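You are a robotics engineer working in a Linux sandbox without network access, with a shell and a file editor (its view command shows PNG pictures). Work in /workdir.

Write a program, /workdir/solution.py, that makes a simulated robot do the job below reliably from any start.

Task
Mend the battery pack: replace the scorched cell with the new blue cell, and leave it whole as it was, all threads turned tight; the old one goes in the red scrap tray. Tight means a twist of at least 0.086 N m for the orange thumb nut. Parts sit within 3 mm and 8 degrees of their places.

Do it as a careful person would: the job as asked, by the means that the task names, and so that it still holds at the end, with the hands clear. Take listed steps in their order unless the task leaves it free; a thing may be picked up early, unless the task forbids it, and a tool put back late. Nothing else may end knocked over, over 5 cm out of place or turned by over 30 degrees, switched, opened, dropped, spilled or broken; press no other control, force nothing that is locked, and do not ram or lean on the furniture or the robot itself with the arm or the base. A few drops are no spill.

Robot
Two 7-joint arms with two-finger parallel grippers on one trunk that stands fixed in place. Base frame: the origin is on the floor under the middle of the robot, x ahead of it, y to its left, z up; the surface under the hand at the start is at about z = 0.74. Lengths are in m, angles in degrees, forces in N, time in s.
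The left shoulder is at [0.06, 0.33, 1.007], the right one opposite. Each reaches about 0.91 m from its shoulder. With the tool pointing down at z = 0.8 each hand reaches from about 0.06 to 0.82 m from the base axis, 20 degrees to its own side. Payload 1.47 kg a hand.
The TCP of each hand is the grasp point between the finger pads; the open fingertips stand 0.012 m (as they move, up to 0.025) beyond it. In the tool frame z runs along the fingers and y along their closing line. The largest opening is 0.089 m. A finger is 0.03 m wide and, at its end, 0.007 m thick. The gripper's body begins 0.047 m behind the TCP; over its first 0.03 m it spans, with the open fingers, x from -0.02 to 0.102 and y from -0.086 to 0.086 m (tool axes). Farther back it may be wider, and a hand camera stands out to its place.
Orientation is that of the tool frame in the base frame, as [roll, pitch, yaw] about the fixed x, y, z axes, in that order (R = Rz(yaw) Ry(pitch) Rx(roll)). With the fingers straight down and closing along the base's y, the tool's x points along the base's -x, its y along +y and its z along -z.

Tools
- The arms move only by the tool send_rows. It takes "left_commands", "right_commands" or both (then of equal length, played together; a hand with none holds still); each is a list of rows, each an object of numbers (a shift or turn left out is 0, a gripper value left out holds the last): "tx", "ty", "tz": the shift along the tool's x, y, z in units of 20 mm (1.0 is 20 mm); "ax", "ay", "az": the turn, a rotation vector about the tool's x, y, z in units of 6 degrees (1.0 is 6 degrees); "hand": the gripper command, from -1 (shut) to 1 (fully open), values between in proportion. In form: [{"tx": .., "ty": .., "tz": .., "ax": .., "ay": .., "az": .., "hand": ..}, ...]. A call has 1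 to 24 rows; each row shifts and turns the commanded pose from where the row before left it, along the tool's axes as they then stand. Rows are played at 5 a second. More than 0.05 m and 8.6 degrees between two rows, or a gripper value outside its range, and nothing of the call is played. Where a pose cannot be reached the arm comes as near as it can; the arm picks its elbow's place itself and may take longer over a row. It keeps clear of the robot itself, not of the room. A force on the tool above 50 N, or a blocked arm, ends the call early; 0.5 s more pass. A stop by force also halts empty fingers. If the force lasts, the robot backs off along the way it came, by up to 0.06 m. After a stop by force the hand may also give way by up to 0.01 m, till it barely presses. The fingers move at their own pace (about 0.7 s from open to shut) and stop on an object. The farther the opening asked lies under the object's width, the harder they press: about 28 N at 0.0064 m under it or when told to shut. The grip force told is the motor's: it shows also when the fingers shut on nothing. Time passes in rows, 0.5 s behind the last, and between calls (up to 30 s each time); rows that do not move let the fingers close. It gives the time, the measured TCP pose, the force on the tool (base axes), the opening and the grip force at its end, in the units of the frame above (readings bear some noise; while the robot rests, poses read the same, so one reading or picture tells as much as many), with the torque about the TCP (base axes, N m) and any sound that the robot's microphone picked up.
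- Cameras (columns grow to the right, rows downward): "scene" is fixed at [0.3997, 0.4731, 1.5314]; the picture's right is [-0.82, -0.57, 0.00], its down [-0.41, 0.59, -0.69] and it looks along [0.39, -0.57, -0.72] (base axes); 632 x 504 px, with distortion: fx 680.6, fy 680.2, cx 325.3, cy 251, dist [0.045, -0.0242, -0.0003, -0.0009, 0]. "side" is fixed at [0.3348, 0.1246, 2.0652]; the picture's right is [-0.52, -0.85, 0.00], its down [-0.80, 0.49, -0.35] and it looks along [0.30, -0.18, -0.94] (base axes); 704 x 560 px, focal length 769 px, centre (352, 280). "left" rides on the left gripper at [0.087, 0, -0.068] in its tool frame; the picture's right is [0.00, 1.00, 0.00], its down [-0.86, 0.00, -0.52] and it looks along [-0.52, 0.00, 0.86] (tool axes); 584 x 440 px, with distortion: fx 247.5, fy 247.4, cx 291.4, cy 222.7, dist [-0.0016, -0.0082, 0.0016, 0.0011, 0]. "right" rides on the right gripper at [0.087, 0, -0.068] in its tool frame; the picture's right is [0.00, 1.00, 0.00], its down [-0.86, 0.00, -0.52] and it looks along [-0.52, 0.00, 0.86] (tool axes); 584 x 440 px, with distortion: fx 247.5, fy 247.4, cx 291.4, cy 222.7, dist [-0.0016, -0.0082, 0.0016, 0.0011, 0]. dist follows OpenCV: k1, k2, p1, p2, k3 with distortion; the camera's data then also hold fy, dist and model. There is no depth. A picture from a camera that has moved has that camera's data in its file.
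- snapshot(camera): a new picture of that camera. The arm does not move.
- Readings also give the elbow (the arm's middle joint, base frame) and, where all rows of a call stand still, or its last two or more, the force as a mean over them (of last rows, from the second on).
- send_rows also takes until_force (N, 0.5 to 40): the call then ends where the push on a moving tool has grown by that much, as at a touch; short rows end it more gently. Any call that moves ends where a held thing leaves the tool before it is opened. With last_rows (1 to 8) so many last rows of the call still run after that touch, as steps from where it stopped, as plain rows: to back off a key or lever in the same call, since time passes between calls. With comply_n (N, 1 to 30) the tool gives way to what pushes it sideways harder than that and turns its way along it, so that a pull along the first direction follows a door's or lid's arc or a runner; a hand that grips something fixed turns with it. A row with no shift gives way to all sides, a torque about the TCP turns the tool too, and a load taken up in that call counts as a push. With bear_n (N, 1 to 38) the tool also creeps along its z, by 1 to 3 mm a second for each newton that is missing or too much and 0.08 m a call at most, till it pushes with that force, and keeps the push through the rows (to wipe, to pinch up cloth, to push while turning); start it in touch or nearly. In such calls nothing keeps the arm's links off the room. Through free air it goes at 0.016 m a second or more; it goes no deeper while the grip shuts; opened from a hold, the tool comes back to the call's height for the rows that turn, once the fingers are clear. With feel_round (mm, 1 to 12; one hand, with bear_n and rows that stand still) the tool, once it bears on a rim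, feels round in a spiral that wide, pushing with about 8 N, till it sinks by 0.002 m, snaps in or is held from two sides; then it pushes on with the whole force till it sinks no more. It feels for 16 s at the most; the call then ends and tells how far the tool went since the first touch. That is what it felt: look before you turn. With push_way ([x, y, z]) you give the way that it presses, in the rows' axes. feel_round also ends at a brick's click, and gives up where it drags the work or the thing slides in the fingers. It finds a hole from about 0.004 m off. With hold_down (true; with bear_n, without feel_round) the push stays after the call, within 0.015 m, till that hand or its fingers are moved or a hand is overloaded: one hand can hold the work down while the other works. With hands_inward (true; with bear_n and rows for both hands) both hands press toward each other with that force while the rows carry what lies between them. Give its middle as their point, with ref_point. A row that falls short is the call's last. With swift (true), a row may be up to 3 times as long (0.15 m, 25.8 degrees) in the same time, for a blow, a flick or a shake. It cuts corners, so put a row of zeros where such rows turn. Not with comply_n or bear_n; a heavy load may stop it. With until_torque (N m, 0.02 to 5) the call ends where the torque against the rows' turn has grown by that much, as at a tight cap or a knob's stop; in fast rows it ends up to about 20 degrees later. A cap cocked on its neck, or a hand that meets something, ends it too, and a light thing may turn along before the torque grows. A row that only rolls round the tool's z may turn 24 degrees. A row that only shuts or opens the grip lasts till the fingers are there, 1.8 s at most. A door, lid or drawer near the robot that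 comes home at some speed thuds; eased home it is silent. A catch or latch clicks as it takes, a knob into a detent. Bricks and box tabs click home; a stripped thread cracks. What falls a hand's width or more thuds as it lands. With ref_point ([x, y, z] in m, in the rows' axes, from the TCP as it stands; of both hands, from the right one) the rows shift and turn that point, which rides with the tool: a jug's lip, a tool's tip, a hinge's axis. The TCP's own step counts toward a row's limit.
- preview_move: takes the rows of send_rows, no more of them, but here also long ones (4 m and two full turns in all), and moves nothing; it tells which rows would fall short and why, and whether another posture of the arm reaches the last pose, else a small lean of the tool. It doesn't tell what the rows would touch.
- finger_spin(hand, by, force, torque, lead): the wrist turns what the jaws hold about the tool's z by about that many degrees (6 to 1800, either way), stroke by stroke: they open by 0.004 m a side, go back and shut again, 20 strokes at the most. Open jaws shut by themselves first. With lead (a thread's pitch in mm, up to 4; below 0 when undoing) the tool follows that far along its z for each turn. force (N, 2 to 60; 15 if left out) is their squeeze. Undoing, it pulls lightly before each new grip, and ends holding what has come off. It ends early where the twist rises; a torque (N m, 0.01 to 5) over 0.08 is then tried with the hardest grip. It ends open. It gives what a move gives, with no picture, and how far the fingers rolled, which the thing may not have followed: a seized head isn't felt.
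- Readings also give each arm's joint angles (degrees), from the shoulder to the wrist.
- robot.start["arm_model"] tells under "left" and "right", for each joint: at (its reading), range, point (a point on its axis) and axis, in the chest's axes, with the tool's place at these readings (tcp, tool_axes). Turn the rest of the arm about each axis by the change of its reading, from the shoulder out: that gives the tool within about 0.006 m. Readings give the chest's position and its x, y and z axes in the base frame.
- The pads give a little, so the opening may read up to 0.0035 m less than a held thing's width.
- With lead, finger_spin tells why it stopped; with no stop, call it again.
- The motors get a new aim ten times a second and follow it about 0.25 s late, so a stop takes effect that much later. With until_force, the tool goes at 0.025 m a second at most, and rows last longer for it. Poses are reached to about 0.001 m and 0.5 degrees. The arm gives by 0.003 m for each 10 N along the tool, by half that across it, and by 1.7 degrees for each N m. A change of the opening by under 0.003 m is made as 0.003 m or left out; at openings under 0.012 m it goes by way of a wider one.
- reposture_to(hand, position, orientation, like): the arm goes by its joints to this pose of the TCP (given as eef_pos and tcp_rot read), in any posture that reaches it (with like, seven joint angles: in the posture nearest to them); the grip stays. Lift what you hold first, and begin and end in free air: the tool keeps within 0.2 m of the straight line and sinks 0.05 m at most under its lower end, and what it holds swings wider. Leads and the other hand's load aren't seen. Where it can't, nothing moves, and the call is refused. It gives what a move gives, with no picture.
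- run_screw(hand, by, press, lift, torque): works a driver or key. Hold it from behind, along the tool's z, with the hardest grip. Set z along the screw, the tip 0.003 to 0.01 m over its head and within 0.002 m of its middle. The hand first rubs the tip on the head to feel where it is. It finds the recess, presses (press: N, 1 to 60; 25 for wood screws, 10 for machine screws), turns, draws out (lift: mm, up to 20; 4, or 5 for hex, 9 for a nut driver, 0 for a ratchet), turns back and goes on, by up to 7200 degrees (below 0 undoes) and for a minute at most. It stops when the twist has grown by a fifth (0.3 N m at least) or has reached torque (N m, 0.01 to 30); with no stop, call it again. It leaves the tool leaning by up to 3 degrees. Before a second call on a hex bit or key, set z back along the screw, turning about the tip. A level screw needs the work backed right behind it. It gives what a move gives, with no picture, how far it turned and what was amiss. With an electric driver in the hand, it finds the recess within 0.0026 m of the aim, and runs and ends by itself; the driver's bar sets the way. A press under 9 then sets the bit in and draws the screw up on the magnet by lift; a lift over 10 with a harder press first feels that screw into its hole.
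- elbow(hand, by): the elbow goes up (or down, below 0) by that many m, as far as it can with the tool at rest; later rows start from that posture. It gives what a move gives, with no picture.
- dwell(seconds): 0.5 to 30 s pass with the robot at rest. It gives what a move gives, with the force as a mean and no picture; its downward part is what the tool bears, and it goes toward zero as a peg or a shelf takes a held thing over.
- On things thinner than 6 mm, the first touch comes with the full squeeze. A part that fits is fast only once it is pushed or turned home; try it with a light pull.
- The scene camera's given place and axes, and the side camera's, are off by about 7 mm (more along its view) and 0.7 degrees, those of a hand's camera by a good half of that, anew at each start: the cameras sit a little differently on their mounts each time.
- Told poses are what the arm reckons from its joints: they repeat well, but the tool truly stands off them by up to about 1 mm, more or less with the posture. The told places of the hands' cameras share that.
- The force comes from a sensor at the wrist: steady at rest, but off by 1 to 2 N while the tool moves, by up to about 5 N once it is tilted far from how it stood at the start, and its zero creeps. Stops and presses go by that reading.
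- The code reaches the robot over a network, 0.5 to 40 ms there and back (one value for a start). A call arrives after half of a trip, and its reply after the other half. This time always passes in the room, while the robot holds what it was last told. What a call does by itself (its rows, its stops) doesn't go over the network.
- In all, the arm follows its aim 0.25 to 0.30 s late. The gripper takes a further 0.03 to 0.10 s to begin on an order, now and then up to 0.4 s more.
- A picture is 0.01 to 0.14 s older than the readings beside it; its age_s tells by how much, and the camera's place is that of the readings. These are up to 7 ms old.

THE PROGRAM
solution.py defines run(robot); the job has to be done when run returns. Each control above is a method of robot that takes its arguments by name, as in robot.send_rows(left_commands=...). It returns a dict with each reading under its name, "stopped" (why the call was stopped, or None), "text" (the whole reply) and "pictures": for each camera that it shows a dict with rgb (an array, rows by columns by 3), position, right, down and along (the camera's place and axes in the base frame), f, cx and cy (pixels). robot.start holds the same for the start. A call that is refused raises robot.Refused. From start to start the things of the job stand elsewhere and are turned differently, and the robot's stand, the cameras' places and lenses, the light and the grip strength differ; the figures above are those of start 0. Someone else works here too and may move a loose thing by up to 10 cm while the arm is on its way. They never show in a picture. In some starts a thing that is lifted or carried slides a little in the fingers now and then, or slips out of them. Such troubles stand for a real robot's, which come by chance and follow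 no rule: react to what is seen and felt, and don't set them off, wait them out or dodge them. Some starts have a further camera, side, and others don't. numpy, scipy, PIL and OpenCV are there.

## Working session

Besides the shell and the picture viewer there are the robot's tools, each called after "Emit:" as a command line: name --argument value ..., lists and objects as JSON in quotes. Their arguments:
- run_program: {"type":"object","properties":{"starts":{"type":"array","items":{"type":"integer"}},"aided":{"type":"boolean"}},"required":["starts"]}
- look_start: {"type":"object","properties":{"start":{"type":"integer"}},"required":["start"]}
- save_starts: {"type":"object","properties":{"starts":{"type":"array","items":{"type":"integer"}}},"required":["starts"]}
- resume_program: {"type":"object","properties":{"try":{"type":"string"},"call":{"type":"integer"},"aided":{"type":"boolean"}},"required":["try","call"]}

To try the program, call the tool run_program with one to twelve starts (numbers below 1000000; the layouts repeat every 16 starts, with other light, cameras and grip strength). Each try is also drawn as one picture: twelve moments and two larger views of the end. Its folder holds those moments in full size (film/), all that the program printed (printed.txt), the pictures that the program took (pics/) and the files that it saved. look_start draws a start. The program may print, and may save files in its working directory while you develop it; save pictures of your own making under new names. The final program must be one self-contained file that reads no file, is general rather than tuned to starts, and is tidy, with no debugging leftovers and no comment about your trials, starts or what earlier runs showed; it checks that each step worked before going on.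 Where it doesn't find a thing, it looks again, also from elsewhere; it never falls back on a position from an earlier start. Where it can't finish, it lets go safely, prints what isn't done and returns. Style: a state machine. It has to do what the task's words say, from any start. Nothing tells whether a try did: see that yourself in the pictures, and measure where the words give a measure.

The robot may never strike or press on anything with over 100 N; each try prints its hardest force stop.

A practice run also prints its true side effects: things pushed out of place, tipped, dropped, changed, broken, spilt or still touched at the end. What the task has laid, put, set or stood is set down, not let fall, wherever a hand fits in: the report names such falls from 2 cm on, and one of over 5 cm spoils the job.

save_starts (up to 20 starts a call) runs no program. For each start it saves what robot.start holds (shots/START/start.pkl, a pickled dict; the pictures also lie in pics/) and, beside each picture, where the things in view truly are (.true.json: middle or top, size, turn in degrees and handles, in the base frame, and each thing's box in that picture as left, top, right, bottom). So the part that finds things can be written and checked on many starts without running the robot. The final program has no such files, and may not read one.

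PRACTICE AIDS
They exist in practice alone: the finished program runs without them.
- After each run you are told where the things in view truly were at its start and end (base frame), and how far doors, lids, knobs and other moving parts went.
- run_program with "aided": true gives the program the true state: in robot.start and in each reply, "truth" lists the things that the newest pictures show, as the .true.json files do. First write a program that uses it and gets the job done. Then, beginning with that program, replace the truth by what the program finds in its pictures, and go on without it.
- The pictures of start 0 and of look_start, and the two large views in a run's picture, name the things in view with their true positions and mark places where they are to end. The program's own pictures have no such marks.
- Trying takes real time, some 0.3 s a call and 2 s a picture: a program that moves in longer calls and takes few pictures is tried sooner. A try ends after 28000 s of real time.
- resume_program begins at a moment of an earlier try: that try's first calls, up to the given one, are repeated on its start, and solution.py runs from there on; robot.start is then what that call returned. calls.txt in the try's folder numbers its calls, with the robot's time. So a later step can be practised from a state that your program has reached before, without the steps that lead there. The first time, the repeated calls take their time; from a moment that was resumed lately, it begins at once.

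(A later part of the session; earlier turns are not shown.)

```bash
cd /workdir && cat src/a_geometry.py src/c_arm.py; cat dev/sub.py
```

```text
"""Mend a battery pack: swap its scorched cell for the new one and close the pack again.

A state machine undoes the two thumb nuts, parks nuts, cover and contact board on the table,
stands the scorched cell in the scrap tray, fits the new cell and builds the pack up again.
Every part is found with the hand cameras, by fitting its known outline to colour edges, and
is looked at again just before it is gripped and just before it is set in place. A part that
slips away or falls over is searched for, picked up as it lies and stood up again.

Lengths are in metres, angles in degrees; poses are 4 x 4 matrices in the base frame.
"""
from collections import Counter, namedtuple
from dataclasses import dataclass
from enum import Enum, auto
from itertools import product

import cv2
import numpy as np
from scipy.ndimage import uniform_filter
from scipy.spatial import ConvexHull
from scipy.spatial.transform import Rotation

# ------------------------------------------------------------------------------ dimensions

TABLE = 0.74
TRAY_FLOOR = 0.004          # both trays' floors, above the table
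CARRY_LEVEL = 0.874         # whatever travels stays above this height, clear of the nuts
SEARCH_HEIGHT = 1.0         # of the TCP, clear of a part however it has landed
WORK_AREA = ((0.24, 0.94), (-0.56, 0.56))
SEARCH_AREA = ((0.18, 0.94), (-0.56, 0.56))
SIDE_LIMIT = 0.50           # the hands keep within this of the middle, clear of the walls

# The pack, from the middle of its foot; x runs along the row of cells.
PLATE_TOP = 0.016
SOCKET_TOP = 0.0295
STUD_X = 0.067
STUD_TOP = 0.111
SOCKETS_X = (-0.046, -0.023, 0.0, 0.023, 0.046)
THREAD_LENGTH = 0.005
THREAD_PITCH = 0.0008

MAX_OPENING = 0.0889
PAD_MIDDLE = 0.013          # beyond the TCP, of the part of the pads that grips
MAX_STRETCH = 0.636         # shoulder to wrist, with the elbow still a little bent
MIN_STRETCH = 0.26          # and with the forearm still clear of the upper arm

# -------------------------------------------------------------------------------- geometry

UP = np.array([0.0, 0.0, 1.0])
RANDOM = np.random.default_rng(0)

Box = namedtuple("Box", "pose low high colour", defaults=(None,))
Piece = namedtuple("Piece", "points colour coloured_up_to", defaults=(np.inf,))


def frame(position=(0.0, 0.0, 0.0), axes=np.eye(3)):
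    pose = np.eye(4)
    pose[:3, :3], pose[:3, 3] = axes, position
    return pose


def turn(axis, angle):
    return frame(axes=Rotation.from_euler(axis, angle, degrees=True).as_matrix())


def raised(pose, height):
    return frame((0.0, 0.0, height)) @ pose


def at_height(pose, height):
    return raised(pose, height - pose[2, 3])


def nudged(pose, twist, pivot=None):
    """The pose shifted and turned (radians) in a pivot's frame, or else about its own origin."""
    pivot = frame(pose[:3, 3]) if pivot is None else pivot
    change = frame(twist[:3], Rotation.from_rotvec(twist[3:]).as_matrix())
    return pivot @ change @ inverse(pivot) @ pose


def transform(pose, points):
    return np.asarray(points) @ pose[:3, :3].T + pose[:3, 3]


def inverse(pose):
    return np.linalg.inv(pose)


def apart(a, b):
    """Level distance between two poses."""
    return float(np.linalg.norm(a[:2, 3] - b[:2, 3]))


def angle_between(a, b):
    return float(np.degrees(Rotation.from_matrix(a[:3, :3].T @ b[:3, :3]).magnitude()))


def pitch_towards(axes, up):
    """The hand's pitch once a direction that turns with it points up."""
    return float(np.degrees(np.arctan2(up @ axes[:, 0], -up @ axes[:, 2])))


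def yaw_of(pose):
    return float(np.degrees(np.arctan2(pose[1, 0], pose[0, 0])))


def tilt_of(pose):
    return float(np.degrees(np.arccos(np.clip(pose[2, 2], -1.0, 1.0))))


def hand_pose(position, heading, pitch=0.0, roll=0.0):
    """Fingers down, the camera's side towards `heading` and lifted by `pitch`."""
    return frame(position) @ turn("z", heading) @ turn("x", 180.0 + roll) @ turn("y", pitch)


def slants(tool):
    return tilt_of(tool) < 155.0


def prism(length, width, bottom, top, corner=0.0):
    """Corner points of an upright prism with rounded corners."""
    angles = np.radians(np.arange(3.75, 360.0, 7.5) if corner else [45.0, 135.0, 225.0, 315.0])
    cos, sin = np.cos(angles), np.sin(angles)
    ring = np.c_[np.sign(cos) * (length / 2 - corner) + corner * cos,
                 np.sign(sin) * (width / 2 - corner) + corner * sin]
    return np.vstack([np.c_[ring, np.full(len(ring), z)] for z in sorted({bottom, top})])


def rod(diameter, bottom, top):
    return prism(diameter, diameter, bottom, top, diameter / 2)


def lattice(xs, ys, zs):
    return np.stack(np.meshgrid(xs, ys, zs, indexing="ij"), axis=-1).reshape(-1, 3)


def block(length, width, bottom, top, x=0.0, colour=None):
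    return Box(np.eye(4), np.array([x - length / 2, -width / 2, bottom]),
               np.array([x + length / 2, width / 2, top]), colour)


def placed(pose, boxes):
    return [box._replace(pose=pose @ box.pose) for box in boxes]


def corners(boxes, margin=0.0):
    return np.vstack([transform(box.pose, lattice(*zip(box.low - margin, box.high + margin)))
                      for box in boxes])


def box_points(box, spacing=(0.006, 0.006, 0.012)):
    """Points spread through a box."""
    return transform(box.pose, lattice(*(np.linspace(low, high, int((high - low) / step) + 2)
                                         for low, high, step in zip(box.low, box.high, spacing))))


def box_distance(box, points):
    local = transform(inverse(box.pose), points)
    return np.linalg.norm(np.maximum(np.maximum(box.low - local, local - box.high), 0.0), axis=1)


def gap_between(boxes, others):
    points = np.vstack([box_points(box) for box in boxes])
    return min((box_distance(other, points).min() for other in others), default=np.inf)


def fingertip(opening):
    """How far the fingertips stand beyond the TCP; they swing on links."""
    return float(np.sqrt(0.055 ** 2 - (opening / 2 - 0.009) ** 2) - 0.030)


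def hand_boxes(opening, front=0.11):
    """The fingers, their links and the palm, in the tool frame; the camera is at the front."""
    inner, tip = opening / 2, fingertip(opening)
    half = [((-0.015, inner, -0.05), (0.015, inner + 0.007, tip)),
            ((-0.015, inner, -0.05), (0.015, inner + 0.015, tip - 0.013)),
            ((-0.021, inner, -0.07), (0.021, inner + 0.032, tip - 0.038)),
            ((-0.021, 0.010, -0.07), (0.021, 0.086, -0.036))]
    palm = [((-0.022, -0.09, -0.077), (front, 0.09, -0.047)),
            ((-0.060, -0.09, -0.25), (front, 0.09, -0.077))]
    return [Box(turn("z", side), np.array(low), np.array(high))
            for side, boxes in ((0.0, half + palm), (180.0, half)) for low, high in boxes]


def clearance(tool, opening, obstacles):
    """The least distance from the hand to a set of points."""
    near = obstacles[np.linalg.norm(obstacles - tool[:3, 3], axis=1) < 0.25]
    hand = placed(tool, hand_boxes(opening))
    return min(box_distance(box, near).min(initial=0.1) for box in hand)


# ---------------------------------------------------------------------------------- things

class Place(Enum):
    PACK = auto()       # on its seat in the pack
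    TABLE = auto()      # upright on the table or in the parts tray
    SCRAP = auto()
    HAND = auto()
    ASKEW = auto()      # found, but toppled, perched on something or hemmed in
    LOST = auto()


@dataclass(eq=False)
class Thing:
    """A thing's shape, from the middle of its foot, and what is known of where it is."""

    name: str
    length: float
    width: float
    height: float
    pieces: list                # convex pieces whose outlines show while it stands
    body: np.ndarray = None     # corners of the part that the fingers grip, if not of its box
    rest: np.ndarray = None     # and of what stands out from that
    marks: np.ndarray = None    # light spots on its skin that tell its top from its foot
    grip_height: float = None   # of the TCP above the foot
    opening: float = None       # of the fingers on the way to it
    play: tuple = (0.0, 0.0)    # how far it may shift along and pitch (radians) in the fingers
    clarity: tuple = (0.7, 0.4)     # the support and visible share that make a fit a sighting
    seat: np.ndarray = None     # its pose in the holder's frame
    place: Place = Place.TABLE
    pose: np.ndarray = None
    fallen: bool = False        # it came to its place by a fall, and has yet to be set down

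    def __post_init__(self):
        self.colour = self.pieces[0].colour
        self.round = self.length == self.width
        self.boxes = [block(self.length, self.width, 0.0, self.height, colour=self.colour)]
        self.body = corners(self.boxes) if self.body is None else self.body
        self.points = self.body if self.rest is None else np.vstack([self.body, self.rest])
        self.middle = self.body.mean(axis=0)

    @property
    def fitted(self):
        return self.place is Place.PACK and not self.fallen


def height_range(thing, pose):
    """The heights of a thing's lowest and highest points."""
    heights = transform(pose, thing.points)[:, 2]
    return heights.min(), heights.max()


def upper_side(thing, pose):
    """The direction, in a thing's own frame, of the side that it turns up most."""
    up = pose[2, :3]
    if thing.round and abs(up[2]) < 0.7:
        return np.r_[up[:2], 0.0] / np.linalg.norm(up[:2])
    axis = 2 if thing.round else np.abs(up).argmax()
    return np.eye(3)[axis] * np.sign(up[axis])


def levelled(thing, pose):
    """The pose turned about the thing's middle until its upper side is level."""
    lean = Rotation.align_vectors([UP], [pose[:3, :3] @ upper_side(thing, pose)])[0]
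    return nudged(pose, np.r_[np.zeros(3), lean.as_rotvec()], frame(transform(pose, thing.middle)))


def outlines(thing, pose):
    """The pieces whose outlines show, however a thing lies."""
    if tilt_of(pose) < 25.0:
        return thing.pieces
    if thing.round:
        return [Piece(thing.body, thing.colour)]
    upper = (thing.body - thing.middle) @ upper_side(thing, pose) > 0.0
    return [Piece(thing.body[upper], thing.colour), Piece(thing.body, None)]


NUT_BORE, NUT_FACE = rod(0.001, 0.0194, 0.0194), rod(0.011, 0.0194, 0.0194)
CELL_CAP = rod(0.0115, 0.064, 0.064)


def make_holder():
    plate = Piece(prism(0.172, 0.072, 0.013, PLATE_TOP, 0.0145), "orange")
    holder = Thing("cell holder", 0.172, 0.072, PLATE_TOP, [plate], clarity=(0.7, 0.25))
    holder.boxes += [block(0.021, 0.021, PLATE_TOP, 0.081, x, "blue") for x in SOCKETS_X]
    holder.boxes += [block(0.005, 0.005, PLATE_TOP, STUD_TOP, x) for x in (-STUD_X, STUD_X)]
    holder.boxes += [block(0.116, 0.024, PLATE_TOP, SOCKET_TOP, colour="brown")]
    return holder


def make_nut(x):
    head, collar = rod(0.0179, 0.0083, 0.0194), rod(0.0085, 0.0003, 0.0003)
    return Thing("thumb nut", 0.0179, 0.0179, 0.020, [Piece(np.vstack([head, collar]), "orange")],
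                 body=head, rest=collar, grip_height=0.030, opening=0.034, clarity=(0.6, 0.4),
                 seat=frame((x, 0.0, 0.096)), place=Place.PACK)


def make_cover():
    lid, shell = prism(0.156, 0.039, 0.080, 0.080), prism(0.156, 0.039, 0.0, 0.080)
    lettering = lattice(np.linspace(-0.036, 0.036, 37), (-0.0195, 0.0195),
                        np.linspace(0.048, 0.057, 6))
    return Thing("cover", 0.156, 0.039, 0.080, [Piece(lid, "dark"), Piece(shell, None)],
                 marks=lettering, grip_height=0.074, opening=0.062, play=(0.002, 0.08),
                 seat=frame((0.0, 0.0, PLATE_TOP)), place=Place.PACK)


def make_board():
    face = prism(0.148, 0.026, 0.009, 0.010)
    contacts = lattice(SOCKETS_X, (-0.002, 0.002), [0.010])
    return Thing("contact board", 0.148, 0.026, 0.010, [Piece(face, "green")],
                 marks=contacts, grip_height=0.027, opening=0.046, play=(0.002, 0.08),
                 seat=frame((0.0, 0.0, 0.081)), place=Place.PACK)


def make_cell(name, pieces):
    white_ring = np.vstack([rod(0.0184, z, z) for z in np.linspace(0.052, 0.059, 5)])
    return Thing(name, 0.0184, 0.0184, 0.065, pieces, body=rod(0.0184, 0.0, 0.064),
                 marks=white_ring, grip_height=0.064, opening=0.040, play=(0.0, 0.03),
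                 clarity=(0.55, 0.4))


def make_new_cell():
    return make_cell("new cell", [Piece(rod(0.0182, 0.0005, 0.0635), "blue", 0.046),
                                  Piece(rod(0.0146, 0.064, 0.064), "grey")])


def make_old_cell():
    return make_cell("scorched cell", [Piece(rod(0.0182, 0.0005, 0.0635), "brown")])


def make_scrap_tray():
    shell = np.vstack([prism(0.112, 0.082, 0.001, 0.001, 0.010),
                       prism(0.119, 0.089, 0.020, 0.0235, 0.011)])
    tray = Thing("scrap tray", 0.120, 0.090, 0.024, [Piece(shell, "red")], clarity=(0.6, 0.4))
    tray.boxes = [Box(turn("z", side), np.array(low), np.array([0.060, 0.045, 0.024]), "red")
                  for side in (0.0, 180.0) for low in ((0.057, -0.045, 0.0), (-0.060, 0.042, 0.0))]
    return tray

# ------------------------------------------------------------------------------------ arms

ROW_SHIFT, ROW_TURN = 0.02, 6.0     # the units of a row
PAUSE = {"tx": 0.0}


class Setback(Exception):
    """A step didn't work; the state machine may try it again."""


class Arm:
    """One arm with its gripper and camera.

    Headings are counted so that the wrist stays within its range: times `sign`, they run from
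    the camera facing the robot, round the inner side, to the camera facing the robot again.
    """

    HEADINGS = (-162.0, 138.0)
    MAX_BEARING = 53.0      # from the shoulder inwards; beyond it the elbow meets the trunk

    def __init__(self, robot, side):
        self.robot, self.side = robot, side
        self.sign = 1.0 if side == "left" else -1.0
        self.reading = robot.start
        self.shoulder = np.add(robot.start["chest position"],
                               robot.start["arm_model"][side]["point"][0])
        self.aim = self.pose
        picture = robot.start["pictures"][side]
        axes = Rotation.from_matrix(np.c_[picture["right"], picture["down"], picture["along"]])
        self.mount = inverse(self.pose) @ frame(picture["position"], axes.as_matrix())
        self.calibrated = False
        self.held = None
        self.grasp = None       # the held thing's pose in the tool frame
        self.top = UP           # the side of it, in its own frame, that is up when it's set down
        self.span = 0.0         # the fingers' opening on it
        self.balks = []         # poses that it has failed to get to
        self.cramped = True     # its joints may stand near their limits

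    def read(self, name):
        return self.reading[f"{self.side}_{name}"]

    @property
    def pose(self):
        return frame(self.read("eef_pos"),
                     Rotation.from_euler("xyz", self.read("tcp_rot"), degrees=True).as_matrix())

    @property
    def opening(self):
        return self.read("gripper_width")

    def carry_height(self, pose):
        """The TCP height at which the hand, turned as at `pose`, passes over everything."""
        points = corners(hand_boxes(0.018))
        if self.held is not None:
            points = np.vstack([points, transform(self.grasp, self.held.points)])
        return CARRY_LEVEL - (points @ pose[2, :3]).min()

    def heading(self, pose):
        angle = self.sign * np.degrees(np.arctan2(pose[0, 1], -pose[1, 1]))
        return self.sign * ((angle + 195.0) % 360.0 - 195.0)

    def to_wrist(self, pose):
        return transform(pose, (0.0, 0.0, -0.247)) - self.shoulder

    def stretch(self, pose):
        """The distance from shoulder to wrist that a pose needs at the least."""
        x, y, z = self.to_wrist(pose) @ pose[:3, :3]
        return float(np.hypot(np.hypot(x, y) - 0.076, z))

    def reaches(self, pose, stretch=MAX_STRETCH):
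        """A slanting hand has to point across the arm, or the wrist locks and the elbow swings."""
        (low, high), (ahead, aside) = self.HEADINGS, pose[:2, 3] - self.shoulder[:2]
        outwards, fingers = self.to_wrist(pose)[:2], pose[:2, 2]
        across = abs(outwards @ fingers) < 0.8 * np.linalg.norm(outwards) * np.linalg.norm(fingers)
        return (low <= self.sign * self.heading(pose) <= high
                and MIN_STRETCH <= self.stretch(pose) <= stretch
                and np.degrees(np.arctan2(-self.sign * aside, ahead)) <= self.MAX_BEARING
                and (across or not slants(pose)))

    def balks_near(self, pose):
        return sum(apart(pose, balk) < 0.05 for balk in self.balks)

    def drawn_in(self, pose):
        """The pose, brought towards the shoulder until it is within reach."""
        inward = np.r_[(self.shoulder - pose[:3, 3])[:2], 0.0]
        step = frame(0.002 * inward / np.linalg.norm(inward))
        for _ in range(300):
            if self.stretch(pose) <= MAX_STRETCH + 0.004:
                break
            pose = step @ pose
        return pose

    def look(self):
        picture = self.robot.snapshot(camera=self.side)["pictures"][self.side]
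        return View(picture, self.pose, self.opening, self.mount)

    def play(self, rows, **options):
        """Send rows; returns why they were stopped, or None."""
        for first in range(0, len(rows), 24):
            self.reading = self.robot.send_rows(
                **{f"{self.side}_commands": rows[first:first + 24]}, **options)
            if self.reading["stopped"]:
                break
        self.aim = self.pose
        if self.held is not None and self.opening < self.span - 0.006:
            lost, self.held = self.held, None
            lost.place, lost.pose, lost.fallen = Place.LOST, self.pose @ self.grasp, True
            raise Setback(f"the {lost.name} slipped out of the fingers")
        return self.reading["stopped"]

    def rows_to(self, goal, step):
        """Rows along a straight line, with the wrist turning the way that stays in its range."""
        start, first, last = self.aim, self.heading(self.aim), self.heading(goal)
        lean, final_lean = (Rotation.from_matrix((turn("z", -heading) @ pose)[:3, :3])
                            for heading, pose in ((first, start), (last, goal)))
        change, shift = (lean.inv() * final_lean).as_rotvec(), goal[:3, 3] - start[:3, 3]
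        count = int(max(np.linalg.norm(shift) / step,
                        (abs(last - first) + np.degrees(np.linalg.norm(change))) / 8.0)) + 1
        rows, before = [], start
        for share in np.arange(1, count + 1) / count:
            after = (frame(start[:3, 3] + share * shift) @ turn("z", first + share * (last - first))
                     @ frame(axes=(lean * Rotation.from_rotvec(share * change)).as_matrix()))
            delta = inverse(before) @ after
            angles = Rotation.from_matrix(delta[:3, :3]).as_rotvec(degrees=True)
            values = np.r_[delta[:3, 3] / ROW_SHIFT, angles / ROW_TURN]
            rows.append(dict(zip(("tx", "ty", "tz", "ax", "ay", "az"), values.tolist())))
            before = after
        return rows

    def move(self, goal, step=0.035):
        """Go straight to a pose through free air."""
        stopped = self.play(self.rows_to(goal, step) + [PAUSE])
        miss = self.pose[:3, 3] - goal[:3, 3]
        if stopped or np.linalg.norm(miss) > 0.008 or angle_between(self.pose, goal) > 3.0:
            self.balks.append(goal)
            self.cramped = True
            raise Setback(f"the {self.side} hand didn't get where it was sent")
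        if np.linalg.norm(miss) < 0.0012:       # so small a miss is partly the reading's own
            self.aim = frame(goal[:3, 3] + 0.4 * miss, self.pose[:3, :3])

    def feel(self, goal, force, step=0.004):
        """Go straight towards a pose until something resists; returns whether it did."""
        return bool(self.play(self.rows_to(goal, step) + [PAUSE], until_force=force))

    def rise_to(self, height):
        if self.pose[2, 3] < height - 0.002:
            self.move(self.drawn_in(at_height(self.pose, height)), step=0.025)

    def travel(self, goal):
        """Go up to the carrying height, across with the fingers down, and down to a pose."""
        if self.cramped:
            self.stand_by()
        start = self.pose
        far = apart(start, goal) > 0.05
        upright = [hand_pose(pose[:3, 3], self.heading(pose)) for pose in (start, goal)
                   if slants(pose) and (far or angle_between(start, goal) > 20.0)]
        height = max(self.carry_height(pose) for pose in (start, *upright, goal))
        self.rise_to(height)
        for pose in upright:
            self.move(self.drawn_in(at_height(pose, max(height, pose[2, 3]))))
        if far and abs(self.read("joint angles")[4]) > 20.0:
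            self.lift_elbow()
        if goal[2, 3] < height - 0.002:
            self.move(self.drawn_in(at_height(goal, height)))
        self.move(goal, step=0.025)

    def lift_elbow(self):
        """The elbow drifts outwards as the wrist turns, which takes the shoulder to its limit."""
        self.reading = self.robot.elbow(hand=self.side, by=0.3)
        self.aim = self.pose

    def roll(self, angle, feed=0.0):
        """Turn about the tool's axis, clockwise from above, and sink by `feed` on the way."""
        count = int(np.ceil(abs(angle) / 23.9))
        self.play([{"az": angle / count / ROW_TURN, "tz": feed / count / ROW_SHIFT}] * count)

    def twist_after(self, angle):
        """Turn a little and read the twist at rest, where the sensor is steady."""
        self.play([{"az": angle / ROW_TURN}, PAUSE, PAUSE])
        return self.read("moment")[2]

    def fingers(self, opening):
        aim = self.aim
        self.play([{"hand": float(np.clip(2 * opening / MAX_OPENING - 1, -1.0, 1.0))}])
        if np.linalg.norm(aim[:3, 3] - self.pose[:3, 3]) < 0.001:
            self.aim = aim

    def stand_by(self):
        """Wait beside the work. Going by the joints keeps the elbow in, clear of the walls."""
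        position, heading = [0.33, 0.33 * self.sign, 1.06], -150.0
        if self.cramped or apart(self.pose, frame(position)) > 0.02:
            self.cramped = False
            self.rise_to(0.98)
            self.reading = self.robot.reposture_to(
                hand=self.side, position=position, orientation=[180.0, 0.0, heading * self.sign],
                like=[0.0, -35.0, 0.0, 135.0, 0.0, 80.0, heading])
            self.aim = self.pose
def sub(f,a,b):
    f='/workdir/src/'+{'a':'a_geometry','b':'b_vision','c':'c_arm','d':'d_job','e':'e_fsm'}.get(f,f)+'.py'
    s=open(f).read(); assert s.count(a)==1,(f,a,s.count(a)); open(f,'w').write(s.replace(a,b))
def between(f,a,z,b):
    f='/workdir/src/'+{'a':'a_geometry','b':'b_vision','c':'c_arm','d':'d_job','e':'e_fsm'}.get(f,f)+'.py'
    s=open(f).read(); assert s.count(a)==1,(f,a,s.count(a)); i=s.index(a); j=s.index(z,i+len(a)); open(f,'w').write(s[:i]+b+s[j:])
```

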